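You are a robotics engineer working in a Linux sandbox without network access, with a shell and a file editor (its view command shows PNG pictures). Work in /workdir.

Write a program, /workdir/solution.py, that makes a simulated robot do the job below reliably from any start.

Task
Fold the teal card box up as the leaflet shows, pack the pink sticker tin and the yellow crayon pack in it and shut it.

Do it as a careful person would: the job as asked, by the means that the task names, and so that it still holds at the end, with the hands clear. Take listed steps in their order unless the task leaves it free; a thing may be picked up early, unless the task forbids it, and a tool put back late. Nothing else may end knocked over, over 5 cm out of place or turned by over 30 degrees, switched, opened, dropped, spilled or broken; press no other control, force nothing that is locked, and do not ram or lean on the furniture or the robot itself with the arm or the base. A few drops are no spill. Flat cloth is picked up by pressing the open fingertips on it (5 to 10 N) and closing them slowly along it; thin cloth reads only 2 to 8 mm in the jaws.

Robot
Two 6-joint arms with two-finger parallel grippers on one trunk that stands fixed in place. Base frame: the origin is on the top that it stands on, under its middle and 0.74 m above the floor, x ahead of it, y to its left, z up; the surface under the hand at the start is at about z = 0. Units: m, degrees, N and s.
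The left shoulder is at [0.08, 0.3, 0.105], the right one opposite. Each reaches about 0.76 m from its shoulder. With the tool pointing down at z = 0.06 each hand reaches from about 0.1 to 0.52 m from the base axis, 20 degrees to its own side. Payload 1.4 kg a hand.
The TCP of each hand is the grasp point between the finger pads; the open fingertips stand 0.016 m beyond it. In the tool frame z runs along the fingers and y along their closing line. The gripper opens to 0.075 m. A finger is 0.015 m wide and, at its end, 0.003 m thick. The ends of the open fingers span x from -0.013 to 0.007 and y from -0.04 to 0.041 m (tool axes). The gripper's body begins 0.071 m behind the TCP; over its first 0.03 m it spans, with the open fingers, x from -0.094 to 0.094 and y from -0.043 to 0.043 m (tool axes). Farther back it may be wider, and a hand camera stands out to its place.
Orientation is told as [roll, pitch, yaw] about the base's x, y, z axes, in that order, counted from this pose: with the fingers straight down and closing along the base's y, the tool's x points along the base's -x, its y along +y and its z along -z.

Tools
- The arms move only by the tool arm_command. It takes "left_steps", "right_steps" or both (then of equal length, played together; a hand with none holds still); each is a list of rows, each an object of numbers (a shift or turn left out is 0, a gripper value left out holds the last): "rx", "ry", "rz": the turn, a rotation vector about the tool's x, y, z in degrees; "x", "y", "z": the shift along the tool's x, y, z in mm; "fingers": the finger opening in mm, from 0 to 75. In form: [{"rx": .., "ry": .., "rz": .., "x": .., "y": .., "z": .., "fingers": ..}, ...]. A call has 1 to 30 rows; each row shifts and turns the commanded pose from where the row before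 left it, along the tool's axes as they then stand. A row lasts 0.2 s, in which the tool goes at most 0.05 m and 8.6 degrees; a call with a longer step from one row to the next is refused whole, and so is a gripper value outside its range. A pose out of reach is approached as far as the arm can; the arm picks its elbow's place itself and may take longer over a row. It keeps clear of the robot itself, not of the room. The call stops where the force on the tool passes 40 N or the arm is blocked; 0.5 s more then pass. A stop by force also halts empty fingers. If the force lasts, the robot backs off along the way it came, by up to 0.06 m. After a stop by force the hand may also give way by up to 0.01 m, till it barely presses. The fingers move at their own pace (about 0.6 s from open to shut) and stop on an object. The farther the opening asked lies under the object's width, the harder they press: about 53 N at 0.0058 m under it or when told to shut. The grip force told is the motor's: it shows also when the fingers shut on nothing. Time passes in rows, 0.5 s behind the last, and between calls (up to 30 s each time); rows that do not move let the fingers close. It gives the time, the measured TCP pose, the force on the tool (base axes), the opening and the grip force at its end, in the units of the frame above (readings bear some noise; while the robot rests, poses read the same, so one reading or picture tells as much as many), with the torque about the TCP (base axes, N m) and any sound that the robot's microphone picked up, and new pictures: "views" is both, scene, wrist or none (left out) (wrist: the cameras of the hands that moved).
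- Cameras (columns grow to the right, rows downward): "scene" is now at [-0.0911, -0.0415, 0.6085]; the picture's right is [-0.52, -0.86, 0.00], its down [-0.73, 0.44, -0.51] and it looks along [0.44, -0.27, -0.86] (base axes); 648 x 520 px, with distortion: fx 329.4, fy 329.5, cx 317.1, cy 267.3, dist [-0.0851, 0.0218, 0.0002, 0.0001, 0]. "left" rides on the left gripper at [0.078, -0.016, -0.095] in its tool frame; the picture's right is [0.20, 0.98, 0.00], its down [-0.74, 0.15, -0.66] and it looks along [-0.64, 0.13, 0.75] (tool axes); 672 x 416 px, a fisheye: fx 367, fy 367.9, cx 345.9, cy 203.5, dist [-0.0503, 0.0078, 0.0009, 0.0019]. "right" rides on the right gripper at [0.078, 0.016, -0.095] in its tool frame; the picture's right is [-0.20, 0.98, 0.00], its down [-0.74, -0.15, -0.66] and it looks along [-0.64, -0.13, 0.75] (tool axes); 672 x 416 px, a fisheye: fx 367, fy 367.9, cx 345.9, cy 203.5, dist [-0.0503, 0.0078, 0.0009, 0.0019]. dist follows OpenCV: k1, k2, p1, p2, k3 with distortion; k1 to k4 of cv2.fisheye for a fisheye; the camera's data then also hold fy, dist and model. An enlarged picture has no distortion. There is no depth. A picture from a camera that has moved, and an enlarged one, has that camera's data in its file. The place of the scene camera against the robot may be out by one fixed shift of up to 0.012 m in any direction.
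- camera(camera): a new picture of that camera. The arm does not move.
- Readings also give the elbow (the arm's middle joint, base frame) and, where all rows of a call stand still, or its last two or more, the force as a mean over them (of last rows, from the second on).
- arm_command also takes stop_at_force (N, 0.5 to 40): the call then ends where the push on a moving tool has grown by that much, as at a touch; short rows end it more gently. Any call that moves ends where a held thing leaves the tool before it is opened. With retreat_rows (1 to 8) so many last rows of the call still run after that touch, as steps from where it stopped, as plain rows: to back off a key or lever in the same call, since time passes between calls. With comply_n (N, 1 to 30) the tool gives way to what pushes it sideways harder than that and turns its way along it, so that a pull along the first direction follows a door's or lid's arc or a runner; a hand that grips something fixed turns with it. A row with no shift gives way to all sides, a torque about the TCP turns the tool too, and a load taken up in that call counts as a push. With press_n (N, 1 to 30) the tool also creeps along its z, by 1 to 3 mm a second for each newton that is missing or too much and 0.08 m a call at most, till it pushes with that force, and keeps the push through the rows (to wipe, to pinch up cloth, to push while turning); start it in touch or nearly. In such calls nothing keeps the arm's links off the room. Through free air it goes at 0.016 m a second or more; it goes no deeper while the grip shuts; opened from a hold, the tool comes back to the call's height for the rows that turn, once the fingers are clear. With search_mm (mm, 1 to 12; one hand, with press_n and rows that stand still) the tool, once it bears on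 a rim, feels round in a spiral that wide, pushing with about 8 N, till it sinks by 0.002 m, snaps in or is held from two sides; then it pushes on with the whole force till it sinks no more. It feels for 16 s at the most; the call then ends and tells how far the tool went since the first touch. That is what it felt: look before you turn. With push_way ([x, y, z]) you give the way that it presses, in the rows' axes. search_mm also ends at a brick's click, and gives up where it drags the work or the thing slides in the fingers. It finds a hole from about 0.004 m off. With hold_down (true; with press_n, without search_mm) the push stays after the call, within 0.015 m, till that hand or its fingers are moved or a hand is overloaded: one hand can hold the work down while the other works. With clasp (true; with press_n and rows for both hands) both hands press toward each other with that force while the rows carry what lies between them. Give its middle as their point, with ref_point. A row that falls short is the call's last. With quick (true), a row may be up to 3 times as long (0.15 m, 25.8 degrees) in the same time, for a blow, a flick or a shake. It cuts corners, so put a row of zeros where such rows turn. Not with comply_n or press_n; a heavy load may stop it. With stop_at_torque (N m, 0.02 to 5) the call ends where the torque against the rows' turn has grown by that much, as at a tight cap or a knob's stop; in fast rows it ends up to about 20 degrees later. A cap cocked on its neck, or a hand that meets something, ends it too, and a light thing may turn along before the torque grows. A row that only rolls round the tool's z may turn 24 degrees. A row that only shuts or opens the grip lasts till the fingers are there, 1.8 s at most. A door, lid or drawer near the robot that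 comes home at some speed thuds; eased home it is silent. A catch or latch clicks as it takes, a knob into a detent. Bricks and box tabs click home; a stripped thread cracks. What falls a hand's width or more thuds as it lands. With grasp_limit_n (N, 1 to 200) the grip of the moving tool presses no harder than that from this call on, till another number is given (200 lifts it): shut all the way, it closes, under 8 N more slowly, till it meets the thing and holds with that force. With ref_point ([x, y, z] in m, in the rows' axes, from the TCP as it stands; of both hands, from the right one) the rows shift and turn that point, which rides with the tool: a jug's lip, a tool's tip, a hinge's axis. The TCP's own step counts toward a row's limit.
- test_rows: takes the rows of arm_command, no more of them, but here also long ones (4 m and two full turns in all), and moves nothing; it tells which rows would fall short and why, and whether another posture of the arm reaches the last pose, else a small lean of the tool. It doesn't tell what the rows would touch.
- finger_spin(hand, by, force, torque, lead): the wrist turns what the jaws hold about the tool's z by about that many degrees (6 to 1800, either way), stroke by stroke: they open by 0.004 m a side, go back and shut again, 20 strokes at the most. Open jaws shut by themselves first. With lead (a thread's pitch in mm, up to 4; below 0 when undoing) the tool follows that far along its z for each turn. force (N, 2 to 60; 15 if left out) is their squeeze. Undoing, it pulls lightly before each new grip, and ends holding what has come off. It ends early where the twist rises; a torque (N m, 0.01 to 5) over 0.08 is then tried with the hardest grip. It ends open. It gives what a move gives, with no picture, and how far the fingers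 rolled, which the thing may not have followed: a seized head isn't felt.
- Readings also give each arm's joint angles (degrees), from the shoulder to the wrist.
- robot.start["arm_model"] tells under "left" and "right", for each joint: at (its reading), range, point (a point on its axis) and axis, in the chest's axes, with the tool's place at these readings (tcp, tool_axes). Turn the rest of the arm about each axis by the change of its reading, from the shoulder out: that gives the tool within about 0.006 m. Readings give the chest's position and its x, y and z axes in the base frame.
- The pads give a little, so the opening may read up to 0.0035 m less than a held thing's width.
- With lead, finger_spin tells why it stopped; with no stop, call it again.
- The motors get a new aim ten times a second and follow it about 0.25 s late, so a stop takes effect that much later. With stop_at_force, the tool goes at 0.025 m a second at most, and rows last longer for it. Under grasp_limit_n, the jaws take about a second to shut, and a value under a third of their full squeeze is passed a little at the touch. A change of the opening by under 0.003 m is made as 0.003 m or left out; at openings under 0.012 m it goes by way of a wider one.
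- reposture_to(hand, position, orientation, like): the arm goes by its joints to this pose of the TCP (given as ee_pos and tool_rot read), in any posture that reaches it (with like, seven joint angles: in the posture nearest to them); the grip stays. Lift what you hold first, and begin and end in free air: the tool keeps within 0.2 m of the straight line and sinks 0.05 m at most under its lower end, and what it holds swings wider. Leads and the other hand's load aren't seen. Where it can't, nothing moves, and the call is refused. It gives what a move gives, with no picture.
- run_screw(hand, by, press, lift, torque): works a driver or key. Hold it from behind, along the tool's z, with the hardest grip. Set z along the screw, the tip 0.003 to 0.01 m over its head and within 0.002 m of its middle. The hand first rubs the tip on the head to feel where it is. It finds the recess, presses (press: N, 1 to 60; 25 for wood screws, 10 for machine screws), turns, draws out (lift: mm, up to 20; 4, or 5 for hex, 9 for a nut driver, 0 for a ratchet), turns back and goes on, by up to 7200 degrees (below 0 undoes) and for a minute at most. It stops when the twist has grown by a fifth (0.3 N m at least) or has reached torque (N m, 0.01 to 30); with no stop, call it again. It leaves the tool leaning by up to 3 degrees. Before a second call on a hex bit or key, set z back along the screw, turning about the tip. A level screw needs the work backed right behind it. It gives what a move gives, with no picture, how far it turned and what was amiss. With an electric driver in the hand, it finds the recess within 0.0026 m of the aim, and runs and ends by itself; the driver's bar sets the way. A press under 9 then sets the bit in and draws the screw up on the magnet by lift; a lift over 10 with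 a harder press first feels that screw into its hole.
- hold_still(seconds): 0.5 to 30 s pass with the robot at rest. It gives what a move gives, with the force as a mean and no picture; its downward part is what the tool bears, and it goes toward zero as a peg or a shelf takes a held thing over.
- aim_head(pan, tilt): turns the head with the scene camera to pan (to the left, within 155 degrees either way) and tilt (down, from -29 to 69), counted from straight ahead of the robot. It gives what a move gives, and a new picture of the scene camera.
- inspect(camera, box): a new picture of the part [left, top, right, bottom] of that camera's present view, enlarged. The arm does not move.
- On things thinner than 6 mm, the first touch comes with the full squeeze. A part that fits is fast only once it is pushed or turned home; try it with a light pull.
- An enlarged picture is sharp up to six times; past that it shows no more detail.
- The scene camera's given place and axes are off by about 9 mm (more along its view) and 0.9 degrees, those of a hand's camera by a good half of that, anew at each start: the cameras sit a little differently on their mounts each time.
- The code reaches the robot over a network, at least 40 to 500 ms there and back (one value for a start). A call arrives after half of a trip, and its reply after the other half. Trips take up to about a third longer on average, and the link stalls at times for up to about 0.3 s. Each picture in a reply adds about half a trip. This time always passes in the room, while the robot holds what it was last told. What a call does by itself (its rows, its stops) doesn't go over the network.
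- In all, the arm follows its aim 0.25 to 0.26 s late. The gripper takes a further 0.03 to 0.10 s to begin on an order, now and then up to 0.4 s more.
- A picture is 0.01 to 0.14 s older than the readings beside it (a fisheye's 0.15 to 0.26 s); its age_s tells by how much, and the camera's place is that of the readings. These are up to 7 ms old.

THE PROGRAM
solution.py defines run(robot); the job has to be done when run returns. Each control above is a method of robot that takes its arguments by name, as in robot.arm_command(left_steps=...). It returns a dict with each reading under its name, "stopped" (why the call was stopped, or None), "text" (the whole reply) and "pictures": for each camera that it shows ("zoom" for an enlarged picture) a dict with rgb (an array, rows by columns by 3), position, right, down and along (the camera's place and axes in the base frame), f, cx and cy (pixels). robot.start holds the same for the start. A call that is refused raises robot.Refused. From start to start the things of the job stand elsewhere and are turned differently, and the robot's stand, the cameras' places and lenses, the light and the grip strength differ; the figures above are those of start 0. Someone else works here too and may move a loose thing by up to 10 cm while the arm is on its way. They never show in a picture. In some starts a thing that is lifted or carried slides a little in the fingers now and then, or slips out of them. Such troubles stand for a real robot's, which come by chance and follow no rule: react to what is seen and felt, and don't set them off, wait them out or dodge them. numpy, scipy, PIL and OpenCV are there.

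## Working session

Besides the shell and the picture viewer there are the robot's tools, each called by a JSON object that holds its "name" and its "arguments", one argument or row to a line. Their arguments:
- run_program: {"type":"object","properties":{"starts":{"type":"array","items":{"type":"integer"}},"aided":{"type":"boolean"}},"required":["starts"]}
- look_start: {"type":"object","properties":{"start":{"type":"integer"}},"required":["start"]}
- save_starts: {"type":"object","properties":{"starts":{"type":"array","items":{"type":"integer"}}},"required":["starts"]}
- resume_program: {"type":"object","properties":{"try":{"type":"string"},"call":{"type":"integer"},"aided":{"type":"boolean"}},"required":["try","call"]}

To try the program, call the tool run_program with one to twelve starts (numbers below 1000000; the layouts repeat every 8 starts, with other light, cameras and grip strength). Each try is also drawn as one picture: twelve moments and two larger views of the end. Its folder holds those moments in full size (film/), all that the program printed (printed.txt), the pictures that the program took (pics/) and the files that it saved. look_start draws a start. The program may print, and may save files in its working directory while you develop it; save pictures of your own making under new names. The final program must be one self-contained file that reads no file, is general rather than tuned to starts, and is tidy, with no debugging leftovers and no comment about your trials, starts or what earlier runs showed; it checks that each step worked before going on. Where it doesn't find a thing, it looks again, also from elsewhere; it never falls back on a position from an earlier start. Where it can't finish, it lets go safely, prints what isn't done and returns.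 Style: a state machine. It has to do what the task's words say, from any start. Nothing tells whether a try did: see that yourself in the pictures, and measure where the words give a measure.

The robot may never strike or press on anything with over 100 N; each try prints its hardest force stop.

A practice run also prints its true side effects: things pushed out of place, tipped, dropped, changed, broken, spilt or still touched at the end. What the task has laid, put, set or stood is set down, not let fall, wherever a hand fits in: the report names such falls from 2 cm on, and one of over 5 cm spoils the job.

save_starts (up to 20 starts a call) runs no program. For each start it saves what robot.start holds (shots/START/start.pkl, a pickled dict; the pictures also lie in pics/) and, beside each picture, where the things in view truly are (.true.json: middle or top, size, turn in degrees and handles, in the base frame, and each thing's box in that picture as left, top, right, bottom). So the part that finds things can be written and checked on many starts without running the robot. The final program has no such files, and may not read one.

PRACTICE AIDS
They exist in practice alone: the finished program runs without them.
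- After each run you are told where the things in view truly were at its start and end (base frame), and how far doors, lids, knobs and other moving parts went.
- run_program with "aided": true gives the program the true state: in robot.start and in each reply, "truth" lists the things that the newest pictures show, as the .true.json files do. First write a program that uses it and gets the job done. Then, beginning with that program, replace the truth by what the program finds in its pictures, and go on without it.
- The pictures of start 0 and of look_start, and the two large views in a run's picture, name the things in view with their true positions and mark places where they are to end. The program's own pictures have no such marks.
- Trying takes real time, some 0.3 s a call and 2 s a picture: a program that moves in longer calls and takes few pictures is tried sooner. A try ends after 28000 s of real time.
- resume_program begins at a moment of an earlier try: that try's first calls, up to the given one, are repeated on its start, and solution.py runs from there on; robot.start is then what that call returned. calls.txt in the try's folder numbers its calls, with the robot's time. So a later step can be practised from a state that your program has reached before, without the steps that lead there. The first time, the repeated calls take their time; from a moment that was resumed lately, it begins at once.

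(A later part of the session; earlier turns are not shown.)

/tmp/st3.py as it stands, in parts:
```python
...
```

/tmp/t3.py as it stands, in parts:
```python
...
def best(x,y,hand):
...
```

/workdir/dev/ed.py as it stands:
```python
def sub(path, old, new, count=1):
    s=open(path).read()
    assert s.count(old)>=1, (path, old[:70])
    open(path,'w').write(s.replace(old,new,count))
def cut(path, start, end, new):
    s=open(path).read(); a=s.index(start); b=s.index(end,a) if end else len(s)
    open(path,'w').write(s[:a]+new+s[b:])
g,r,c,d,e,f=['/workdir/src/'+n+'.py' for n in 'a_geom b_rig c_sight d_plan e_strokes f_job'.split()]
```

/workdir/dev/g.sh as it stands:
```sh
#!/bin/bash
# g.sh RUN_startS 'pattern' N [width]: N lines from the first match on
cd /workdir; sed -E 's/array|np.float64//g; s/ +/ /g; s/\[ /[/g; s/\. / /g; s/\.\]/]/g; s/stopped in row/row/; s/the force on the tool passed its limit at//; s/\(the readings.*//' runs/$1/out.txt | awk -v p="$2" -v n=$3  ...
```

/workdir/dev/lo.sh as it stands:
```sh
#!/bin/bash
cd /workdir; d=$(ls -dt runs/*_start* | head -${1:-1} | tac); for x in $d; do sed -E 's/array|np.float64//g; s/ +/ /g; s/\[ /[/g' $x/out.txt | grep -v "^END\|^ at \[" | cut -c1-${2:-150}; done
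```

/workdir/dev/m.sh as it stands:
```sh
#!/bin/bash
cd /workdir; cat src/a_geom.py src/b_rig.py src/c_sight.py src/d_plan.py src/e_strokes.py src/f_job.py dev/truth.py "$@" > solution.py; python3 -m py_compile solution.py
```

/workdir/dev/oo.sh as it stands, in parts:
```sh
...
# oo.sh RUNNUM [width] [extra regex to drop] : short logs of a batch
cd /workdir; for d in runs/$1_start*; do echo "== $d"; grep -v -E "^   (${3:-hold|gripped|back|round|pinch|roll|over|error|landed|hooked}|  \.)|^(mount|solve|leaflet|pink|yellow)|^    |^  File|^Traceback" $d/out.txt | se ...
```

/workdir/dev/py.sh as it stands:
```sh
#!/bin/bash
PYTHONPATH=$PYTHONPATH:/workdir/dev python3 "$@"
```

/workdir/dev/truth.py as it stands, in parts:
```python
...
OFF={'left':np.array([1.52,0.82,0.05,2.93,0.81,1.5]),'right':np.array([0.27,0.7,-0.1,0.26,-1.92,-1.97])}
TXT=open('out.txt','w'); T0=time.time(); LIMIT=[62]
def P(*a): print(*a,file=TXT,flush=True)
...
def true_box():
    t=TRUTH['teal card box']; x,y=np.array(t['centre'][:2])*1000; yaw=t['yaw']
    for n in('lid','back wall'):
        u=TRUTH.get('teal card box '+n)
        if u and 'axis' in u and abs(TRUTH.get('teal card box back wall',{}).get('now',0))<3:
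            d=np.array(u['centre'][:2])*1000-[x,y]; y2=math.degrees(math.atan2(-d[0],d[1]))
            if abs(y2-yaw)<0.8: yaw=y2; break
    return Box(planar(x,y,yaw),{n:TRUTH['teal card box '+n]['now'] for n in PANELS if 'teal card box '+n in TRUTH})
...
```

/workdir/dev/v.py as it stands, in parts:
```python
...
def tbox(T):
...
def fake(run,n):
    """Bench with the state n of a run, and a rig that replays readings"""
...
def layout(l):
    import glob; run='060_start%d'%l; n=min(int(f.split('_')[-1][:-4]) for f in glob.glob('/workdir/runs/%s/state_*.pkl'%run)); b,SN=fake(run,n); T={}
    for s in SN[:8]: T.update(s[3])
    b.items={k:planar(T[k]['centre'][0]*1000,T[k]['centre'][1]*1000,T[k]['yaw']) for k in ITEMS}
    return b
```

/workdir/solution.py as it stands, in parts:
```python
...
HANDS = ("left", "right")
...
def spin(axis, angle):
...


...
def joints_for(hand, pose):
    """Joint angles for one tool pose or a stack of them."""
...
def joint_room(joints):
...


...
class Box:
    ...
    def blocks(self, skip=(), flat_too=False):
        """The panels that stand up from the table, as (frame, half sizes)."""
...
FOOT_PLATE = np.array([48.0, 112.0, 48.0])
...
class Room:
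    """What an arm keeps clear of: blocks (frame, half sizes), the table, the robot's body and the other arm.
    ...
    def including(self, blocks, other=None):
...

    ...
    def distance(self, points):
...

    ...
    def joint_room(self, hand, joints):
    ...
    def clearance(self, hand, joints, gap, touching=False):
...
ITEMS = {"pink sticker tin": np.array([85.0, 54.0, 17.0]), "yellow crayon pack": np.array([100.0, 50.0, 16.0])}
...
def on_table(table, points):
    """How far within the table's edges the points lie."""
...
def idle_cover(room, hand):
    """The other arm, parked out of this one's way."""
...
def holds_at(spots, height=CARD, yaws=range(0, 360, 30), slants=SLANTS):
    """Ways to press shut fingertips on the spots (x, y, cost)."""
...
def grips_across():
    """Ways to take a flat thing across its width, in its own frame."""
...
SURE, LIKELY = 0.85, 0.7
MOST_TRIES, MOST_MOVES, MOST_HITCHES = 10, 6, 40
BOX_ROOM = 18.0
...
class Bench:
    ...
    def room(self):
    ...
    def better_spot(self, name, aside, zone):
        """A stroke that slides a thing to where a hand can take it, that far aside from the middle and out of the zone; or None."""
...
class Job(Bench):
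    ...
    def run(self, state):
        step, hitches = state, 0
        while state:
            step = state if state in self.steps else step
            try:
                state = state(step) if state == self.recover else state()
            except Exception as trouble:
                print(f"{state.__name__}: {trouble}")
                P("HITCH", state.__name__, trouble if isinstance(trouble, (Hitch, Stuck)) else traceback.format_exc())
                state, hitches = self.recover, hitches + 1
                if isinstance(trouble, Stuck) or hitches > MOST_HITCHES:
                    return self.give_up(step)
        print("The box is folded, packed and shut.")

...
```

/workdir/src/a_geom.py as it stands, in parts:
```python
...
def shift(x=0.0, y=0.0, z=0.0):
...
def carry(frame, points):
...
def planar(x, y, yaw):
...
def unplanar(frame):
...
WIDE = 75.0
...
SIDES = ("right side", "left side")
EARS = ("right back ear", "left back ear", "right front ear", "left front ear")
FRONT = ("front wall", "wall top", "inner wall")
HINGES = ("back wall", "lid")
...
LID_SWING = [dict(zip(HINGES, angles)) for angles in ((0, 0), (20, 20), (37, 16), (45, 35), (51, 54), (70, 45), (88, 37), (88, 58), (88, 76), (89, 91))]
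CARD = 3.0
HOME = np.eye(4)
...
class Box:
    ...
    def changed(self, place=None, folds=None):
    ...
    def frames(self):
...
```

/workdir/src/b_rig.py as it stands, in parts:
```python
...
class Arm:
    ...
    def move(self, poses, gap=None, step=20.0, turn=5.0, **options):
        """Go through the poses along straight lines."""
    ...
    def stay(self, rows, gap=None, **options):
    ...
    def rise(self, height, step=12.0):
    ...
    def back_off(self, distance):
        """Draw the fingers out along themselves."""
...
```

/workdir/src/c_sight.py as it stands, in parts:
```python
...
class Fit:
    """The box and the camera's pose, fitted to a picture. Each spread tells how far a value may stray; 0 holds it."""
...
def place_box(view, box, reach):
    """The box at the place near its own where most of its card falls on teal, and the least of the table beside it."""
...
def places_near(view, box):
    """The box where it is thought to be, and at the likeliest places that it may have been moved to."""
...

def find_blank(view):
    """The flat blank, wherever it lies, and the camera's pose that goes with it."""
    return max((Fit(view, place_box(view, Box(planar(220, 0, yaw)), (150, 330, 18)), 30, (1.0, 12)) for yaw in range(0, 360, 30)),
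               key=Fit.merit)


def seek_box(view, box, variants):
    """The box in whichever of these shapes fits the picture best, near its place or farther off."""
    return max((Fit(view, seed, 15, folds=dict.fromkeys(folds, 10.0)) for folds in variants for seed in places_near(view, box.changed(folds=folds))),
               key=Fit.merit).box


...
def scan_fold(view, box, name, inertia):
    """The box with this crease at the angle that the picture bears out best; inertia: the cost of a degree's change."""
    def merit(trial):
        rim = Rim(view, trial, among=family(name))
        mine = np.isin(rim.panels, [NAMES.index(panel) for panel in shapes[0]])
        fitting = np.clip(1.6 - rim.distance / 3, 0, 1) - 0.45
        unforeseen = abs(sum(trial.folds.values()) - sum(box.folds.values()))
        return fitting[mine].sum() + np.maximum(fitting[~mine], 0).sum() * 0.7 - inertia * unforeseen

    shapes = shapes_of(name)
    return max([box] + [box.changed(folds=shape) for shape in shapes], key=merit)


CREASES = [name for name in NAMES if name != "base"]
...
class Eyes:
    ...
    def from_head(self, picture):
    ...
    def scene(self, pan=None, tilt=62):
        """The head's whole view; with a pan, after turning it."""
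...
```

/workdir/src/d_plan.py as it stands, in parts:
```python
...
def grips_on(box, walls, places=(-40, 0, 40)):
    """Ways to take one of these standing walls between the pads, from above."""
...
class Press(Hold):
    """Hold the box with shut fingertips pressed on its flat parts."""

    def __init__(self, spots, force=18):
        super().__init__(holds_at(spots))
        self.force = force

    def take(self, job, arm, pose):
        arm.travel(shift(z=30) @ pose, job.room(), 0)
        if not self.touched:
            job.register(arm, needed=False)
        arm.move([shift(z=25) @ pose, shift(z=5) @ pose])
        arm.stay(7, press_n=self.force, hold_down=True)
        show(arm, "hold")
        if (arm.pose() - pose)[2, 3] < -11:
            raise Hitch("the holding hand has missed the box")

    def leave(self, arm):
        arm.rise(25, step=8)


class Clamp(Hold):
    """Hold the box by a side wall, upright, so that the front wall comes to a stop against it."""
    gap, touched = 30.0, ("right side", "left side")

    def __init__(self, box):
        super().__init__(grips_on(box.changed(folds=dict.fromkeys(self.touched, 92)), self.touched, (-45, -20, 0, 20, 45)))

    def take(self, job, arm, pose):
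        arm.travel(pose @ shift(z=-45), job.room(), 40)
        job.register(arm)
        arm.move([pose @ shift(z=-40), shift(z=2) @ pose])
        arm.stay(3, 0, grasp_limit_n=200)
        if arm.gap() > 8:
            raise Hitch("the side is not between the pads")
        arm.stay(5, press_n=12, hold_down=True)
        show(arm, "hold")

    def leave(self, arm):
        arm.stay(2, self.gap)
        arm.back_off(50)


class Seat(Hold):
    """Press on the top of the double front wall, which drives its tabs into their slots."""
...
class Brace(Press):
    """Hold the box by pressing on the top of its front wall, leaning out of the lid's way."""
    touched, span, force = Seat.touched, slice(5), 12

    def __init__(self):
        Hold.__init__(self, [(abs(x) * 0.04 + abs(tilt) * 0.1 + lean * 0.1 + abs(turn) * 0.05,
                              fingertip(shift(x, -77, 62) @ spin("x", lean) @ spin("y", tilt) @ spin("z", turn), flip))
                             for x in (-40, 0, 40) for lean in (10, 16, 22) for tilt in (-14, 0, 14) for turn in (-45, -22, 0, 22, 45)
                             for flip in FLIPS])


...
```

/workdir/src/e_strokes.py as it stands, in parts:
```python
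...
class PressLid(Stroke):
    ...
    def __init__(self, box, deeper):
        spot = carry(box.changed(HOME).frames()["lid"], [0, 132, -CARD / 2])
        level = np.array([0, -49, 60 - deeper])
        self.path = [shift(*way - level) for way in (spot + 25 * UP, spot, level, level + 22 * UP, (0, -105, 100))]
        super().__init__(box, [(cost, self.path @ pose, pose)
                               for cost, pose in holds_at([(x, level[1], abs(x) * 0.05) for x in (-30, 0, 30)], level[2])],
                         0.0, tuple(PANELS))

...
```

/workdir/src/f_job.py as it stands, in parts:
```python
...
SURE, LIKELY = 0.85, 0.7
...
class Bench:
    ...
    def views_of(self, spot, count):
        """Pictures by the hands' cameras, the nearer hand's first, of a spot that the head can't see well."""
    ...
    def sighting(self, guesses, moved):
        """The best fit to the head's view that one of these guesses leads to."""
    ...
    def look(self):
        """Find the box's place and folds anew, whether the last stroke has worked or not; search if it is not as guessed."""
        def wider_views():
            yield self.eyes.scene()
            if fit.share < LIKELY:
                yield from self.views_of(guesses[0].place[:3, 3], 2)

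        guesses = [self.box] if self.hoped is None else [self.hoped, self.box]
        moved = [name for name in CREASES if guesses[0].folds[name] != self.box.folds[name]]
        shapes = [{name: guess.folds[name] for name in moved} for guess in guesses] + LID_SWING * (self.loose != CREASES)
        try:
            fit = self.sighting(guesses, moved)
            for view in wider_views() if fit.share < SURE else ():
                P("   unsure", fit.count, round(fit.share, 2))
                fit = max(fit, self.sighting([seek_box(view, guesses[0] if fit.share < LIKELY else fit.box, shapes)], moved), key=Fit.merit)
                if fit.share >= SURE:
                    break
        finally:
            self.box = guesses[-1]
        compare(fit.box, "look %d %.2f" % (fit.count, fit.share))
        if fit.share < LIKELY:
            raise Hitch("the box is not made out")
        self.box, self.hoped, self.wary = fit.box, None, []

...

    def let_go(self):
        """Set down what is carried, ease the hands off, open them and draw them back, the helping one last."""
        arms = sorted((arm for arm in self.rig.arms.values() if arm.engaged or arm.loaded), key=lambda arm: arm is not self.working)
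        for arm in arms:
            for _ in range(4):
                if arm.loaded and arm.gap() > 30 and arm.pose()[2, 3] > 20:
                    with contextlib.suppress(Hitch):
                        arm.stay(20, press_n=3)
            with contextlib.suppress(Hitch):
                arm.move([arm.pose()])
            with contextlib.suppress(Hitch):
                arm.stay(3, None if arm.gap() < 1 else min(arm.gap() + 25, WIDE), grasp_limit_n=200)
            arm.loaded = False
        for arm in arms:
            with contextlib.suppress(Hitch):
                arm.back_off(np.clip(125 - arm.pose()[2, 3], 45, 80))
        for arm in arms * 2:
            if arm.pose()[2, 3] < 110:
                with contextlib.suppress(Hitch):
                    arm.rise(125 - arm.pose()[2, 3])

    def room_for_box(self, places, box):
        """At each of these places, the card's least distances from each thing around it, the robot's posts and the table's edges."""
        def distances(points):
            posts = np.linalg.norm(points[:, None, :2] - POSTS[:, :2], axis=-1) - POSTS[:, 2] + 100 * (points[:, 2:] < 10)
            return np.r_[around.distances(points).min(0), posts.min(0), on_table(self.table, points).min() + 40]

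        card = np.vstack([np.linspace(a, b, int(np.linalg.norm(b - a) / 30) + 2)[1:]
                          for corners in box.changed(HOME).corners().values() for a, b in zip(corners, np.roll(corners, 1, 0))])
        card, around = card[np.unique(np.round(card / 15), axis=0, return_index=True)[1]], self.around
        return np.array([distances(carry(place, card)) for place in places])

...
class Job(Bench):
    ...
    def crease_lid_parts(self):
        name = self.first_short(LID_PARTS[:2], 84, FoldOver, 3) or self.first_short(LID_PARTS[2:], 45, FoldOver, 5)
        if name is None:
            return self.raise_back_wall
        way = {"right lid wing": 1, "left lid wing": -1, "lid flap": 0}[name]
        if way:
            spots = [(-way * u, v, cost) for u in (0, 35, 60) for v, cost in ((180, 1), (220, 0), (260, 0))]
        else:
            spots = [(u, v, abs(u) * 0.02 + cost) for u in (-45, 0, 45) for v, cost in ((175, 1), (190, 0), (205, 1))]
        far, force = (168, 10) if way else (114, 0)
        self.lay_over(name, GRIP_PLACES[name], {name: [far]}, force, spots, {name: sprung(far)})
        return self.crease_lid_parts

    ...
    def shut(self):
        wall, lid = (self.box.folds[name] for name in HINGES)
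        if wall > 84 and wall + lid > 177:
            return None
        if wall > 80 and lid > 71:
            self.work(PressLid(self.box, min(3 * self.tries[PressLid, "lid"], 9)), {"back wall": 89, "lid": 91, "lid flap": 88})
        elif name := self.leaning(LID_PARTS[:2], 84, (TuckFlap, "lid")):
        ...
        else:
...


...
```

```bash
cd /workdir; dev/g.sh 095_start63 '.' 2000 200 | grep -B8 -A22 -m1 'RollInner'; python3 /tmp/st3.py 095 LiftEdge v | tr ';' '\n' | grep STOP | cut -c1-100
```

```text
-- Straighten left side 14.2 right call 369
 gripped r tip [-96.5 -28.9 31.4] lag [-0.5 0.2 -1.9] F [-0.4 -1.1 0.3] gap 2.5 box 278 -246 35 0 
 upright r tip [-91.8 -29.3 32.6] lag [1.9 0.5 -0.8] F [-2.9 0.9 -0.1] gap 2.5 box 280 -243 36 0 lfe=88 ls=92
 look 472 0.95 at [281 -243 36] err [-11.4 -1 -0.5] fw-4 | | STATE 378 13m
MOVE [161.3 -131.3 86.3] 1.3
-- Carry lid 20.0 right call 378
 gripped r tip [93.7 0.1 33.4] lag [0.7 -0.8 -0.1] F [0.8 -0.9 -0.1] gap 2.5 box 280 -244 35 0 
 look 394 0.93 at [182 -135 89] err [-10.9 -0.3 -0.4] | ls=81 | STATE 388 13m
-- RollInnerWall inner wall 9.4 right (-45, -24, 1) [90.4 20 ] [75 -76] call 388
 hold l tip [92.1 20.6 34.3] lag [-0.3 0.6 -0 ] F [-1.4 -0.2 11.6] gap 2.0 box 182 -137 90 0 rs=92 rfe=88
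STOPPED call 399 [[26.0, -17.5, 0.0, 135.6, 48.9, 67.6, -58.2], [3.0, -4.0, 17.8]] ['perform:2212', 'do:1558']
HITCH roll_inner_wall right arm: row 12 (right hand):  52 N 
 unsure 174 0.21
 unsure 176 0.28
 unsure 176 0.28
 unsure 176 0.28
 unsure 176 0.28
 look 176 0.28 at [313 -297 17] err [3.8 269.3 59.2] rs-10 rfe-10 rbe-54 lfe+17 lbe-86 fw+51 wt+80 iw+29 bw+64 | rs=86 fw=49 wt=14 iw=61 | STATE 430 16m
HITCH recover the box is not made out
 unsure 164 0.02
 unsure 250 0.37
 unsure 250 0.37
 unsure 250 0.37
 unsure 276 0.38
 look 276 0.38 at [313 -297 17] err [-90 167.8 15.8] rs+25 ls-9 rfe-94 rbe-119 lfe-11 lbe-77 fw-62 wt+31 iw+11 bw+54 rlw-6 lf-8 | | STATE 451 17m
HITCH recover the box is not made out
 unsure 271 0.13
 unsure 170 0.46
 unsure 170 0.46
 unsure 170 0.46
 unsure 170 0.46
 rlw l(-18,0,1) >6  STOP do:1405
 rlw l(-30,0,1) >9  STOP do:1405
 rlw l(-30,0,1) >=  STOP do:1405
 rlw l(-18,-10,1) >=  STOP do:1405
 rlw l(-18,0,1) >10  STOP do:1405
 ls l(0,0,-1) >6  STOP do:1405
 rlw l(-18,0,1) >6  STOP do:1405
 rlw l(-18,0,1) >11  STOP do:1405
 rlw l(-5,0,1) >=  STOP do:1405
 ls r(-15,0,1) >16  STOP do:1405
 rs r(30,0,-1) >12  STOP do:1405
 rlw l(-18,0,1) >4  STOP do:1405
 rlw l(-5,0,1) >8  STOP do:1405
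 rlw l(-5,0,1) >11  STOP do:1405
63 rs r(0,0,1) >7  STOP do:1405
 rs r(0,0,1) >14  STOP do:1405
 rlw l(-18,0,1) >9  STOP do:1405
 rlw l(-18,0,1) >12  STOP do:1405
 rs r(-15,0,-1) >10  STOP do:1405
 rs r(-30,0,1) >14  STOP do:1405
 rs r(15,0,-1) >13  STOP do:1405
 rlw r(-5,0,1) >7  STOP do:1405
```

```bash
cd /workdir; for s in 56 57 58 59 61 62 63 67 71 79; do grep -B2 -A2 "do:1405" runs/095_start$s/out.txt | sed -E 's/ +/ /g; s/np.float64//g; s/array//g' | grep -E 'pinch|STOPPED|HITCH' | sed -E 's/.*(pinch . tip.*gap [0-9.]+).*/\1/; s/STOPPED call [0-9]+ //; s/\[.perform.*//; s/HITCH [a-z_]+ [a-z]+ arm://' | paste - - - | cut -c1-230; done; grep -h "^HITCH.*row" runs/095_start56/out.txt | head -2; grep -h "row " runs/095_start56/printed.txt | head -3
```

```text
pinch l tip [-18.8 22.7 -0.7] lag [-0.8 -5.5 0.1] F [ 3.5 0.9 21.5] gap 53.8	[[13.4, -17.6, 0.0, 144.5, 38.2, 99.5, -51.5], [-3.7, -4.6, 17.4]] 	 stopped in row 7 (left hand): the force on the tool passed its limit at 48 N (the re
pinch l tip [-31.8 22.5 -0.5] lag [-1.8 -5.6 0.1] F [ 3.2 0.5 21.6] gap 53.1	[[11.0, -20.9, 0.0, 146.7, 38.9, 99.3, -53.1], [-1.0, -1.7, 14.7]] 	 stopped in row 7 (left hand): the force on the tool passed its limit at 44 N (the re
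pinch l tip [-30.8 23.7 0.1] lag [-0.8 -4.4 0.1] F [ 3.9 0.3 22.3] gap 51.7	[[11.6, -20.4, 0.0, 146.3, 39.8, 99.3, -51.9], [-2.1, -3.9, 17.8]] 	 stopped in row 7 (left hand): the force on the tool passed its limit at 45 N (the rea
pinch l tip [-19.4 24.8 1. ] lag [-1.4 -3.4 0.1] F [-0.1 0.2 19.7] gap 51.7	[[7.1, -29.4, 0.0, 150.7, 36.6, 91.0, -56.0], [-2.9, -1.5, 14.2]] 	 stopped in row 7 (left hand): the force on the tool passed its limit at 47 N (the read
pinch l tip [-19.5 23.4 -0.9] lag [-1.6 -4.8 -0. ] F [ 3.6 -0.4 21.2] gap 53.4	[[33.7, -8.6, 0.0, 139.4, 34.8, 107.7, -43.6], [-3.6, -2.1, 15.5]] 	 stopped in row 8 (left hand): the force on the tool passed its limit at 43 N (the 
pinch l tip [ 1.5 29.6 0.2] lag [ 1.5 -3. 0.1] F [-1.7 2.3 21.6] gap 62.2	[[45.4, 30.1, 0.0, 96.5, 65.2, 51.9, -12.4], [-0.5, 1.5, 0.9]] 	 stopped in row 9 (left hand): the force on the tool passed its limit at 40 N (the readings 
pinch l tip [-19.4 22.9 -1.1] lag [-1.4 -5.2 0.1] F [ 4.3 1.7 21.8] gap 53.6	[[18.2, -13.4, 0.0, 141.7, 36.8, 102.5, -48.5], [-2.8, -2.5, 13.6]] 	 stopped in row 7 (left hand): the force on the tool passed its limit at 44 N (the r
pinch l tip [-18.7 23.4 -1. ] lag [-0.7 -4.8 0.1] F [ 3.2 0. 23.2] gap 53.2	[[19.1, -14.6, 0.0, 142.8, 36.4, 103.5, -47.7], [-2.4, -2.4, 15.0]] 	 stopped in row 7 (left hand): the force on the tool passed its limit at 43 N (the re
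pinch l tip [-6.6 22.2 -1. ] lag [-1.6 -6. 0.1] F [ 2.3 0.2 23.6] gap 53.6	[[21.5, -12.0, 0.0, 140.7, 37.4, 103.6, -44.7], [-3.2, -3.3, 16.9]] 	 stopped in row 7 (left hand): the force on the tool passed its limit at 42 N (the rea
pinch r tip [-16.2 29.7 -0.2] lag [-1.2 -2.9 0.1] F [ 1.8 2. 21.3] gap 61.4	[[56.4, 20.8, 0.0, 106.8, 72.3, 70.0, -41.9], [0.1, 2.4, 6.5]] 	 stopped in row 9 (right hand): the force on the tool passed its limit at 40 N (the readin
pinch r tip [31.4 29.8 0.3] lag [ 1.4 -2.8 0. ] F [-3.8 1.3 22.2] gap 60.1	[[45.3, 0.3, 0.0, 131.6, 29.6, 107.1, -45.2], [-4.6, 1.6, 13.2]] 	 stopped in row 9 (right hand): the force on the tool passed its limit at 40 N (the readi
pinch l tip [-19.6 24.9 -0.1] lag [-1.6 -3.2 0.2] F [ 3.3 2.7 21.9] gap 53.0	[[18.7, -14.2, 0.0, 141.8, 37.2, 100.2, -52.2], [-1.1, -4.1, 20.8]] 	 stopped in row 6 (left hand): the force on the tool passed its limit at 43 N (the r
pinch l tip [-6.4 24.6 -0.4] lag [-1.3 -3.6 0.1] F [ 2.9 1.8 21.2] gap 52.6	[[22.2, -13.7, 0.0, 141.6, 36.2, 102.0, -48.2], [-4.0, -2.8, 17.3]] 	 stopped in row 7 (left hand): the force on the tool passed its limit at 43 N (the re
pinch l tip [-6.2 25.1 -0.2] lag [-1.1 -3.1 0.2] F [ 3.4 1.3 22.9] gap 52.6	[[21.9, -14.2, 0.0, 142.0, 36.1, 101.9, -48.4], [-2.9, -4.5, 17.0]] 	 stopped in row 7 (left hand): the force on the tool passed its limit at 44 N (the re
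pinch r tip [-2.1 27.5 0.2] lag [-2.1 -5. 0.2] F [ 2.6 -0.5 22.2] gap 63.0	[[14.5, -3.5, 0.0, 135.0, 25.2, 74.8, 58.2], [-2.0, -5.6, 14.5]] 	 stopped in row 9 (right hand): the force on the tool passed its limit at 40 N (the readi
pinch r tip [-1.2 30.3 -0.5] lag [-1.2 -2.2 0.2] F [ 2.4 0.2 20.6] gap 62.5	[[13.7, -4.0, 0.0, 136.9, 21.5, 72.0, 58.3], [-3.1, -5.4, 12.6]] 	 stopped in row 9 (right hand): the force on the tool passed its limit at 40 N (the read
pinch l tip [-18.7 26.5 0.3] lag [-0.7 -1.7 0. ] F [ 3.9 1. 21.7] gap 51.2	[[13.8, -18.5, 0.0, 146.6, 32.8, 105.0, -54.0], [-3.4, -2.0, 13.5]] 	 stopped in row 8 (left hand): the force on the tool passed its limit at 41 N (the rea
pinch l tip [-19.5 22.4 0.8] lag [-1.6 -5.8 0.1] F [ 3.8 0.2 20.9] gap 52.6	[[11.4, -16.9, 0.0, 144.5, 36.2, 101.9, -55.4], [-3.2, -3.1, 17.5]] 	 stopped in row 7 (left hand): the force on the tool passed its limit at 45 N (the re
pinch r tip [-14.3 26.1 -0.2] lag [ 0.7 -6.4 0.1] F [-3.3 1.5 21.4] gap 61.2	[[36.8, -9.1, 0.0, 138.9, 26.3, 86.6, -101.8], [-5.1, -1.3, 16.0]] 	 stopped in row 7 (right hand): the force on the tool passed its limit at 44 N (the r
pinch r tip [-31.9 26.1 -0.9] lag [-1.9 -6.4 0.2] F [ 2.8 1.8 22.4] gap 62.6	[[19.5, -2.4, 0.0, 133.0, 27.9, 78.8, 62.6], [-1.7, -4.7, 16.7]] 	 stopped in row 7 (right hand): the force on the tool passed its limit at 44 N (the rea
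pinch r tip [17.2 30.3 0. ] lag [ 2.2 -2.2 0. ] F [-3.7 0.2 19.2] gap 58.2	[[29.7, -14.8, 0.0, 145.6, 18.4, 83.0, -107.2], [-0.2, 1.3, 4.3]] 	 stopped in row 9 (right hand): the force on the tool passed its limit at 40 N (the read
pinch r tip [-6.7 23.3 -0.5] lag [-1.7 -4.8 0.2] F [ 4.5 -0.1 19.8] gap 53.3	[[64.6, -3.1, 0.0, 133.5, 25.0, 93.2, 103.2], [0.1, -4.1, 14.1]] 	 stopped in row 7 (right hand): the force on the tool passed its limit at 42 N (the rea
HITCH crease_lid_parts left arm: stopped in row 7 (left hand): the force on the tool passed its limit at 48 N (the readings are from after the stop); the commanded pose is now the measured one
HITCH crease_lid_parts left arm: stopped in row 7 (left hand): the force on the tool passed its limit at 44 N (the readings are from after the stop); the commanded pose is now the measured one
crease_lid_parts: left arm: stopped in row 7 (left hand): the force on the tool passed its limit at 48 N (the readings are from after the stop); the commanded pose is now the measured one
crease_lid_parts: left arm: stopped in row 7 (left hand): the force on the tool passed its limit at 44 N (the readings are from after the stop); the commanded pose is now the measured one
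crease_lid_parts: left arm: stopped in row 7 (left hand): the force on the tool passed its limit at 45 N (the readings are from after the stop); the commanded pose is now the measured one
```

```bash
cd /workdir; python3 /tmp/st3.py 095 LiftEdge v | head -5 | cut -c1-900
```

```text
56 rs r(0,0,-1) 40>15 2,29,22/-1,-6,20; ls r(0,0,1) 10>10 -3,25,13/-2,-7,20; ls r(0,0,1) 50>21 -3,28,15/2,-6,22; iw l(20,0,-1) 36>13 22,27,15/-1,-8,24; iw l(20,0,-1) 52>22 23,26,15/0,-10,24; rlw l(-18,0,1) >6  STOP do:1405; rlw l(-30,0,1) >9  STOP do:1405; rlw l(-30,0,1) >=  STOP do:1405; rlw l(-18,-10,1) >=  STOP do:1405; llw l(18,0,-1) 40>14 20,26,16/-4,-4,19; lf l(-30,0,1) 41>16 -33,24,14/3,-7,23
57 rs l(0,0,1) 8>8 -0,30,20/1,-0,11; rs l(-15,0,1) 48>20 -16,27,20/1,-4,15; ls l(0,0,-1) 12>12 4,29,14/-1,-6,19; ls l(-15,0,-1) 52>22 -11,29,14/-1,-6,20; iw r(20,0,-1) 36>10 21,24,21/-4,-7,25; iw r(20,0,-1) 48>20 22,21,22/-3,-10,26; rlw l(-18,0,1) >10  STOP do:1405; rlw l(-18,0,1) 51>21 -18,23,18/1,-7,18; llw l(5,0,-1) 40>15 8,27,12/-2,-6,20; lf r(0,0,1) 10>10 10,24,13/-1,-3,22; lf r(-30,0,1) 51>21 -33,24,15/-1,-6,22
58 rs l(0,0,1) 6>6 -1,28,20/2,-9,22; rs l(15,0,1) 46>18 13,26,19/1,-7,25; ls l(0,0,-1) >6  STOP do:1405; ls l(0,0,-1) 45>16 3,27,16/-1,-6,24; iw r(20,0,-1) 38>13 23,24,20/-3,-7,23; iw r(20,0,-1) 48>22 22,25,26/-3,-3,7; rlw l(-5,0,1) 7>7 -7,22,16/2,-7,19; rlw l(-5,0,1) 47>20 -8,22,16/3,-8,25; llw l(18,0,-1) 9>9 21,25,12/-1,-6,18; llw l(5,0,-1) 48>20 8,23,14/-2,-7,21; lf l(0,10,-1) 40>11 1,26,20/-3,-8,26; lf r(0,0,1) >14 8,26,13/-2,-1,24; lf r(-30,0,1) 55>24 -35,26,13/-0,-6,23
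59 rs l(0,0,1) 9>9 -1,30,20/1,-7,21; rs l(-15,0,1) 49>20 -16,30,19/2,-7,23; ls l(0,0,-1) 8>8 2,26,13/-0,-6,21; ls l(-30,0,-1) 44>16 -25,29,14/1,-6,23; iw r(20,0,-1) 37>13 23,25,19/-1,-7,22; iw r(20,0,-1) 52>22 22,21,21/-4,-9,23; rlw l(-18,0,1) >6  STOP do:1405; rlw l(-18,0,1) >11  STOP do:1405; rlw l(-5,0,1) >=  STOP do:1405; llw l(30,0,-1) 41>14 33,25,14/-0,-6,20; llw l(18,0,-1) 54>24 22,26,12/2,-6,20; lf r(-30,0,1) 12>12 -31,24,15/1,-8,20; lf r(0,-10,1) 53>23 -2,25,13/-4,-7,22
60 rs l(0,0,1) 39>14 -3,28,19/2,-8,25; ls l(0,0,-1) 8>8 3,27,14/-2,-7,20; ls l(0,0,-1) 49>20 4,28,15/-1,-6,22; iw r(20,0,-1) 37>13 22,25,21/-2,-7,23; iw N(0,0,1) >= ; iw N(0,0,1) >= ; rlw l(-18,0,1) 40>15 -19,24,16/2,-8,24; llw l(18,0,-1) 8>9 20,27,12/-3,-5,16; llw l(18,0,-1) 50>21 21,26,13/-2,-6,21; lf r(0,-10,1) 41>15 -3,24,14/-3,-6,19; lf r(-30,0,1) 56>24 -33,24,15/1,-6,21
```

```bash
cd /workdir; PYTHONPATH=dev python3 - <<'EOF'
from ed import *
# let_go: the helping hand holds on until the working one is out
cut(f,'    def let_go(self):','    def room_for_box','''    def let_go(self):
        """Set down what is carried, ease each hand off, open it and draw it back; the helping one holds on till last."""
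        arms = sorted((arm for arm in self.rig.arms.values() if arm.engaged or arm.loaded), key=lambda arm: arm is not self.working)
        for arm in arms:
            for _ in range(4):
                if arm.loaded and arm.gap() > 30 and arm.pose()[2, 3] > 20:
                    with contextlib.suppress(Hitch):
                        arm.stay(20, press_n=3)
            with contextlib.suppress(Hitch):
                arm.move([arm.pose()])
            with contextlib.suppress(Hitch):
                arm.stay(3, None if arm.gap() < 1 else min(arm.gap() + 25, WIDE), grasp_limit_n=200)
            with contextlib.suppress(Hitch):
                arm.back_off(np.clip(125 - arm.pose()[2, 3], 45, 80))
            arm.loaded = False
        for arm in arms * 2:
            if arm.pose()[2, 3] < 110:
                with contextlib.suppress(Hitch):
                    arm.rise(125 - arm.pose()[2, 3])

''')
# Clamp prefers the side that leans
sub(d,'''    """Hold the box by a side wall, upright, so that the front wall comes to a stop against it."""
    gap, touched = 30.0, ("right side", "left side")

    def __init__(self, box):
        super().__init__(grips_on(box.changed(folds=dict.fromkeys(self.touched, 92)), self.touched, (-45, -20, 0, 20, 45)))
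''','''    """Hold the box by a side wall, best by one that leans, upright, so that the front wall comes to a stop against it."""
    gap, touched = 30.0, SIDES

    def __init__(self, box):
        super().__init__([(cost + 2 * np.clip(min(box.folds[side], 86) - box.folds[other], 0, 5), pose) for side, other in (SIDES, SIDES[::-1])
                          for cost, pose in grips_on(box.changed(folds={side: 92}), [side], (-45, -20, 0, 20, 45))])
''')
# Press.leave
sub(d,'''    """Hold the box with shut fingertips pressed on its flat parts."""

''','''    """Hold the box with shut fingertips pressed on its flat parts."""
    lift = 25

''')
sub(d,'''    def leave(self, arm):
        arm.rise(25, step=8)
''','''    def leave(self, arm):
        arm.rise(self.lift + max(self.height - arm.pose()[2, 3], 0), step=8)
''')
sub(d,'''        arm.move([shift(z=25) @ pose, shift(z=5) @ pose])
        arm.stay(7, press_n=self.force, hold_down=True)
''','''        self.height = pose[2, 3]
        arm.move([shift(z=25) @ pose, shift(z=5) @ pose])
        arm.stay(7, press_n=self.force, hold_down=True)
''')
sub(d,'touched, span, force = Seat.touched, slice(5), 12','touched, span, force, lift = Seat.touched, slice(5), 12, 30')
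# shut
sub(f,'if wall > 84 and wall + lid > 177:','if wall > 76 and wall + lid > 177:')
sub(f,'if wall > 80 and lid > 71:','if wall > 76 and wall + lid > 155:')
sub(e,'''        spot = carry(box.changed(HOME).frames()["lid"], [0, 132, -CARD / 2])
''','''        spot = np.maximum(carry(box.changed(HOME).frames()["lid"], [0, 132, -CARD / 2]), [0, -60, 63])
''')
sub(c,'''    return max([box] + [box.changed(folds=shape) for shape in shapes], key=merit)
''','''    trials = (box.changed(folds=shape) for shape in shapes)
    return max([box] + [trial for trial in trials if sum(trial.folds[hinge] for hinge in HINGES) < 186], key=merit)
''')
# global search
sub(c,'''def find_blank(view):''','''def places_anywhere(view, box):
    """The box at the likeliest places on all of the table that the arms reach."""
    return [place_box(view, box.changed(planar(255, 0, yaw)), (180, 450, 18)) for yaw in range(0, 360, 30)]


def find_blank(view):''')
sub(c,'''def seek_box(view, box, variants):
    """The box in whichever of these shapes fits the picture best, near its place or farther off."""
    return max((Fit(view, seed, 15, folds=dict.fromkeys(folds, 10.0)) for folds in variants for seed in places_near(view, box.changed(folds=folds))),
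''','''def seek_box(view, box, variants, places):
    """The box in whichever of these shapes, and at whichever of the places found for it, fits the picture best."""
    return max((Fit(view, seed, 15, folds=dict.fromkeys(folds, 10.0)) for folds in variants for seed in places(view, box.changed(folds=folds))),
''')
sub(f,'''        def wider_views():
            yield self.eyes.scene()
            if fit.share < LIKELY:
                yield from self.views_of(guesses[0].place[:3, 3], 2)
''','''        def searches():
            yield self.eyes.scene(), places_near
            if fit.share < LIKELY:
                yield self.eyes.scene(), places_anywhere
            if fit.share < LIKELY:
                yield from zip(self.views_of(guesses[0].place[:3, 3], 2), itertools.repeat(places_near))
''')
sub(f,'''            for view in wider_views() if fit.share < SURE else ():
                P("   unsure", fit.count, round(fit.share, 2))
                fit = max(fit, self.sighting([seek_box(view, guesses[0] if fit.share < LIKELY else fit.box, shapes)], moved), key=Fit.merit)
''','''            for view, places in searches() if fit.share < SURE else ():
                P("   unsure", fit.count, round(fit.share, 2))
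                found = seek_box(view, guesses[0] if fit.share < LIKELY else fit.box, shapes, places)
                fit = max(fit, self.sighting([found], moved), key=Fit.merit)
''')
EOF
sed -i 's/LIMIT=\[62\]/LIMIT=[48]/' dev/truth.py
echo 'def main(b): pass' > /tmp/x.py; dev/m.sh /tmp/x.py
cat > /tmp/t4.py <<'EOF'
from v import *
import glob
for run,n0,n1 in (('095_start60',683,735),('095_start63',388,430)):
    ns=sorted(int(f.split('_')[-1][:-4]) for f in glob.glob('/workdir/runs/%s/state_*.pkl'%run)); n=max(k for k in ns if k<=n0)
    b,S=fake(run,n)
    sc=[s for s in S if s[0]=='scene' and s[2]['call']>n0+5][:3]
    for s in sc:
        b.rig.reply=s[2]; v=b.eyes.from_head(s[1]); T=s[3]
        hoped={'back wall':88,'lid':90,'lid flap':88} if '60' in run else dict.fromkeys(FRONT+SIDES+EARS[2:],90)
        g=[b.box.changed(folds=hoped),b.box]; moved=[k for k in CREASES if g[0].folds[k]!=g[1].folds[k]]
        shapes=[{k:x.folds[k] for k in moved} for x in g]+LID_SWING*(b.loose!=CREASES)
        t=time.time(); r=seek_box(v,g[0],shapes,places_anywhere); f=Fit(v,r,15)
        print(run,s[2]['call'],unplanar(r.place),unplanar(tbox(T).place),f.count,f.share,'%.0fs'%(time.time()-t),{k:round(r.folds[k]) for k in moved})
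EOF
dev/py.sh /tmp/t4.py
```

```text
095_start60 712 [ 237.9 -403.    -8.6] [ 232. -394.   -8.] 264 0.7878787878787878 31s {'back wall': 20, 'lid': 29, 'lid flap': 88}
095_start60 737 [ 239.6 -426.1   -0.3] [ 232. -419.    0.] 229 0.9039301310043668 25s {'back wall': 8, 'lid': 26, 'lid flap': 88}
095_start60 760 [ 265.1 -415.3   19.6] [ 255. -406.   21.] 247 0.8825910931174089 31s {'back wall': 10, 'lid': 20, 'lid flap': 88}
095_start63 411 [ 433.1 -209.4 -172.8] [ 297. -310.  -11.] 284 0.2676056338028169 5s {'right side': 90, 'left side': 72, 'right front ear': 90, 'left front ear': 92, 'front wall': 81, 'wall top': 90, 'inner wall': 90}
095_start63 432 [ 301.5 -298.    16.2] [ 313.  -297.    16.7] 376 0.8138297872340425 5s {'right side': 86, 'left side': 74, 'right front ear': 86, 'left front ear': 78, 'front wall': 46, 'wall top': 6, 'inner wall': 19}
095_start63 453 [ 301.6 -298.    16.2] [ 313.  -297.    16.7] 377 0.8090185676392573 6s {'right side': 86, 'left side': 73, 'right front ear': 85, 'left front ear': 76, 'front wall': 46, 'wall top': 6, 'inner wall': 19}
```

```bash
cd /workdir; PYTHONPATH=dev python3 - <<'EOF'
from ed import *
sub(f,'''        step, hitches = state, 0
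''','''        step, hitches, lost = state, 0, 0
''')
sub(f,'''                state, hitches = self.recover, hitches + 1
                if isinstance(trouble, Stuck) or hitches > MOST_HITCHES:
''','''                state, hitches, lost = self.recover, hitches + 1, lost + 1 if state == self.recover else 0
                if isinstance(trouble, Stuck) or hitches > MOST_HITCHES or lost > MOST_SEARCHES:
''')
sub(f,'MOST_TRIES, MOST_MOVES, MOST_HITCHES = 10, 6, 40','MOST_TRIES, MOST_MOVES, MOST_HITCHES, MOST_SEARCHES = 10, 6, 40, 4')
EOF
dev/m.sh /tmp/x.py
cat > /tmp/t5.py <<'EOF'
from v import *
import solution as S
S.P=lambda *a:None
rng=np.random.default_rng(int(sys.argv[1])); Ls=[int(a) for a in sys.argv[2].split(',')]; N=int(sys.argv[3])
def graspable(b,name):
    lying=b.items[name]; room=b.room(); room=Room([k for k in room.blocks if np.abs(k[0]-lying)[:2,3].max()>1],b.rig.offsets)
    poses=np.array([shift(z=h)@lying@g for h in (20,70) for _,g in grips_across()[:6]])
    return max(room.including([],idle_cover(room,h)).clearance(h,joints_for(h,poses),WIDE,True).reshape(2,-1).min(0).max() for h in HANDS)
for l in Ls:
    b=layout(l); home=dict(b.items); name='pink sticker tin'
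    for i in range(N):
        b.items=dict(home)
        for _ in range(100):
            a=rng.uniform(0,2*np.pi); r=rng.uniform(55,100); p=shift(r*np.cos(a),r*np.sin(a))@home[name]@spin('z',rng.uniform(-10,10))
            o=carry(p,ITEMS[name]*[(u,v,0) for u in(-.5,0,.5) for v in(-.5,0,.5)])
            others=Room(b.box.blocks(flat_too=True)+[(home['yellow crayon pack'],ITEMS['yellow crayon pack']/2)],None)
            if on_table(b.table,o).min()>0 and others.distance(o).min()>3 and np.hypot(o[:,0],o[:,1]).min()>45: break
        b.items[name]=p; t=time.time(); log=[]
        for k in range(6):
            st=b.better_spot(name,360,Room([],None))
            if not st: break
            b.items[name]=shift(*st.way)@b.items[name]; log.append('%s%d,%d'%(st.best(b.box.place,b.around,0)[1][0],*st.way[:2]))
        g=graspable(b,name)
        print(l,unplanar(p).round(0),log,'->',unplanar(b.items[name])[:2].round(0),'%.0f'%g,'%.0fs'%(time.time()-t),'BAD' if g<3 else '',flush=True)
EOF
(dev/py.sh /tmp/t5.py 1 1,2,0 12 > /tmp/o1.txt 2>&1 & dev/py.sh /tmp/t5.py 1 3,4,5,6 9 > /tmp/o2.txt 2>&1; wait); cat /tmp/o1.txt /tmp/o2.txt | grep -E 'BAD|Error|line'; cat /tmp/o1.txt /tmp/o2.txt | wc -l; cat dev/py.sh
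```

```text
1 [  74. -220.  -17.] [] -> [  74. -220.] -56 3s BAD
1 [  54. -236.  -10.] [] -> [  54. -236.] -59 3s BAD
1 [  55. -217.  -12.] [] -> [  55. -217.] -52 3s BAD
2 [  20. -198.    7.] [] -> [  20. -198.] -14 2s BAD
3 [  93. -233.   32.] [] -> [  93. -233.] -30 0s BAD
3 [ 16. -89.  27.] [] -> [ 16. -89.] -4 0s BAD
3 [ 144. -189.   32.] [] -> [ 144. -189.] 1 0s BAD
3 [  73. -249.   39.] [] -> [  73. -249.] -48 0s BAD
3 [  74. -230.   37.] [] -> [  74. -230.] -39 0s BAD
5 [  91. -415.  -23.] [] -> [  91. -415.] -12 1s BAD
6 [ 112. -386.   20.] [] -> [ 112. -386.] -34 3s BAD
72
#!/bin/bash
PYTHONPATH=$PYTHONPATH:/workdir/dev python3 "$@"
```

```bash
cd /workdir; cat > /tmp/t3.py <<'EOF'
from v import *
import solution as S
b=layout(1); b.items={}
room=b.around
slants=[(t,l,0) for t in (-45,-30,-14,0,14,27,42,55) for l in (-30,-16,0,16,30)]
HH=holds_at([(0,0,0)],17,range(0,360,20),slants); H=np.array([p for _,p in HH]); lab=[(y,t,l) for y in range(0,360,20) for t,l,_ in slants]
def best(x,y,hand):
    P_=shift(x,y,0)@H; J=joints_for(hand,P_); ok=room.joint_room(hand,J)>1
    if not ok.any(): return -99
    c=room.including([],idle_cover(room,hand)).clearance(hand,J[ok],0,True); return c.max()
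for plate in ([48,112,48],[40,102,14]):
    S.FOOT_PLATE[:]=plate; print(plate); print('    ',' '.join('%6d   '%y for y in range(-150,-451,-25)))
    for x in range(160,-21,-20):
        print('%4d'%x,' '.join('%4.0f/%-4.0f'%(best(x,y,'left'),best(x,y,'right')) for y in range(-150,-451,-25)))
EOF
dev/py.sh /tmp/t3.py; grep -rh "meet the robot" runs/0[6-9]*/printed.txt | cut -c1-220 | sort | uniq -c | sort -rn | head -8; ls runs/095_start65/pics | sed -n 20,40p | tr '\n' ' '
```

```text
[48, 112, 48]
       -150      -175      -200      -225      -250      -275      -300      -325      -350      -375      -400      -425      -450   
 160   60/53     46/44     43/42     42/41     42/38     33/30     22/27      7/32      3/38    -13/45    -13/46    -24/47    -99/56  
 140   48/41     29/25     24/23     22/22     22/23     22/21     15/19      3/21      3/24    -15/27    -24/27    -44/29    -99/42  
 120   40/32     18/11      4/5       4/5       4/4       4/3       3/3      -4/6     -11/7     -35/8     -42/8     -61/13    -99/32  
 100   40/31     16/8      -5/-7     -7/-7     -7/-7     -7/-7     -8/-7    -21/-7    -30/-7    -37/-6    -56/-6    -80/7     -99/29  
  80   41/30     16/7      -5/-7     -9/-9     -9/-10   -12/-11   -15/-17   -39/-12   -46/-9    -52/-9    -57/-7    -95/7     -99/30  
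  60   40/30     16/7      -5/-7     -9/-9     -9/-12   -12/-15   -17/-31   -37/-15   -48/-12   -53/-9    -59/-7    -98/7     -99/30  
  40   36/30     16/7      -5/-7     -9/-9     -9/-12   -12/-12   -15/-18   -32/-12   -36/-12   -45/-9    -49/-7    -84/7     -99/30  
  20   35/29     16/7      -6/-6     -9/-7    -10/-7    -12/-7    -15/-7    -22/-7    -40/-7    -46/-7    -46/-7    -65/8     -99/31  
   0   34/31     20/11     -1/8      -7/8      -6/7     -11/3     -14/1     -28/0     -32/1     -37/2     -42/4     -45/11    -99/32  
 -20   35/38     21/28      3/27     -2/25     -6/24    -10/19    -21/8     -23/18    -31/20    -37/21    -43/21    -48/25    -99/41  
[40, 102, 14]
       -150      -175      -200      -225      -250      -275      -300      -325      -350      -375      -400      -425      -450   
 160   63/63     58/53     52/49     51/47     49/38     33/30     30/27     16/32      3/38     -5/47     -6/54    -24/58    -99/63  
 140   61/53     42/38     32/32     32/32     31/23     26/21     15/19      3/21      3/24    -15/36    -24/38    -44/42    -99/55  
 120   54/46     31/25     15/16     14/15     14/15     12/7       3/3      -4/7     -11/18    -35/20    -42/21    -61/28    -99/46  
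 100   51/43     27/21      7/7       6/6       4/5       3/-4     -8/-6    -21/-4    -30/6     -37/8     -56/8     -80/20    -99/41  
  80   50/41     27/21      7/8       5/6       3/1      -2/-8    -15/-17   -39/-8    -46/1     -52/6     -57/8     -95/20    -99/41  
  60   50/41     27/21      7/7       5/6       3/-2     -3/-14   -15/-31   -37/-13   -48/-2    -53/6     -59/7     -98/21    -99/42  
  40   50/41     27/20      6/8       3/6       1/1      -2/-8    -14/-18   -32/-8    -36/1     -45/6     -49/7     -84/21    -99/43  
  20   42/39     27/20      6/8       4/7       3/6      -7/-4    -15/-7    -21/-6    -40/5     -46/6     -46/7     -65/21    -99/43  
   0   41/39     32/28     20/19     13/19      7/17     -6/3     -14/1     -28/2     -32/12    -37/14    -42/14    -45/25    -99/44  
 -20   36/44     27/38     22/37     13/36      9/24     -8/19    -16/8     -23/18    -31/21    -37/30    -43/31    -48/38    -99/52  
      4 turn_ears: left arm: row 1 (row 1: the arm would meet the robot's body; short by 0.0 m and 0.0 degrees)
      2 turn_ears: left arm: row 4 (row 4: the arm would meet the robot's body; short by 0.0 m and 0.0 degrees)
      2 turn_ears: left arm: row 2 (row 2: the arm would meet the robot's body; short by 0.0 m and 0.0 degrees)
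      1 shut: right arm: row 4 (row 4: the arm would meet the robot's body; short by 0.004 m and 0.0 degrees)
      1 roll_inner_wall: right arm: row 13 (row 13: the arm would meet the robot's body; short by 0.013 m and 3.0 degrees)
      1 recover: right arm: row 11 (row 11: the arm would meet the robot's body; short by 0.026 m and 3.0 degrees)
      1 raise_back_wall: left arm: row 7 (row 7: the arm would meet the robot's body; short by 0.005 m and 3.0 degrees)
      1 make_room: right arm: row 4 (row 4: the arm would meet the robot's body; short by 0.005 m and 0.0 degrees)
014_left.png 018_left.json 018_left.png 022_left.json 022_left.png 026_left.json 026_left.png 029_left.json 029_left.png 034_right.json 034_right.png 037_right.json 037_right.png 041_right.json 041_right.png 045_right.json 045_right.png 049_right.json 049_right.png 052_scene.json 052_scene.png 
```

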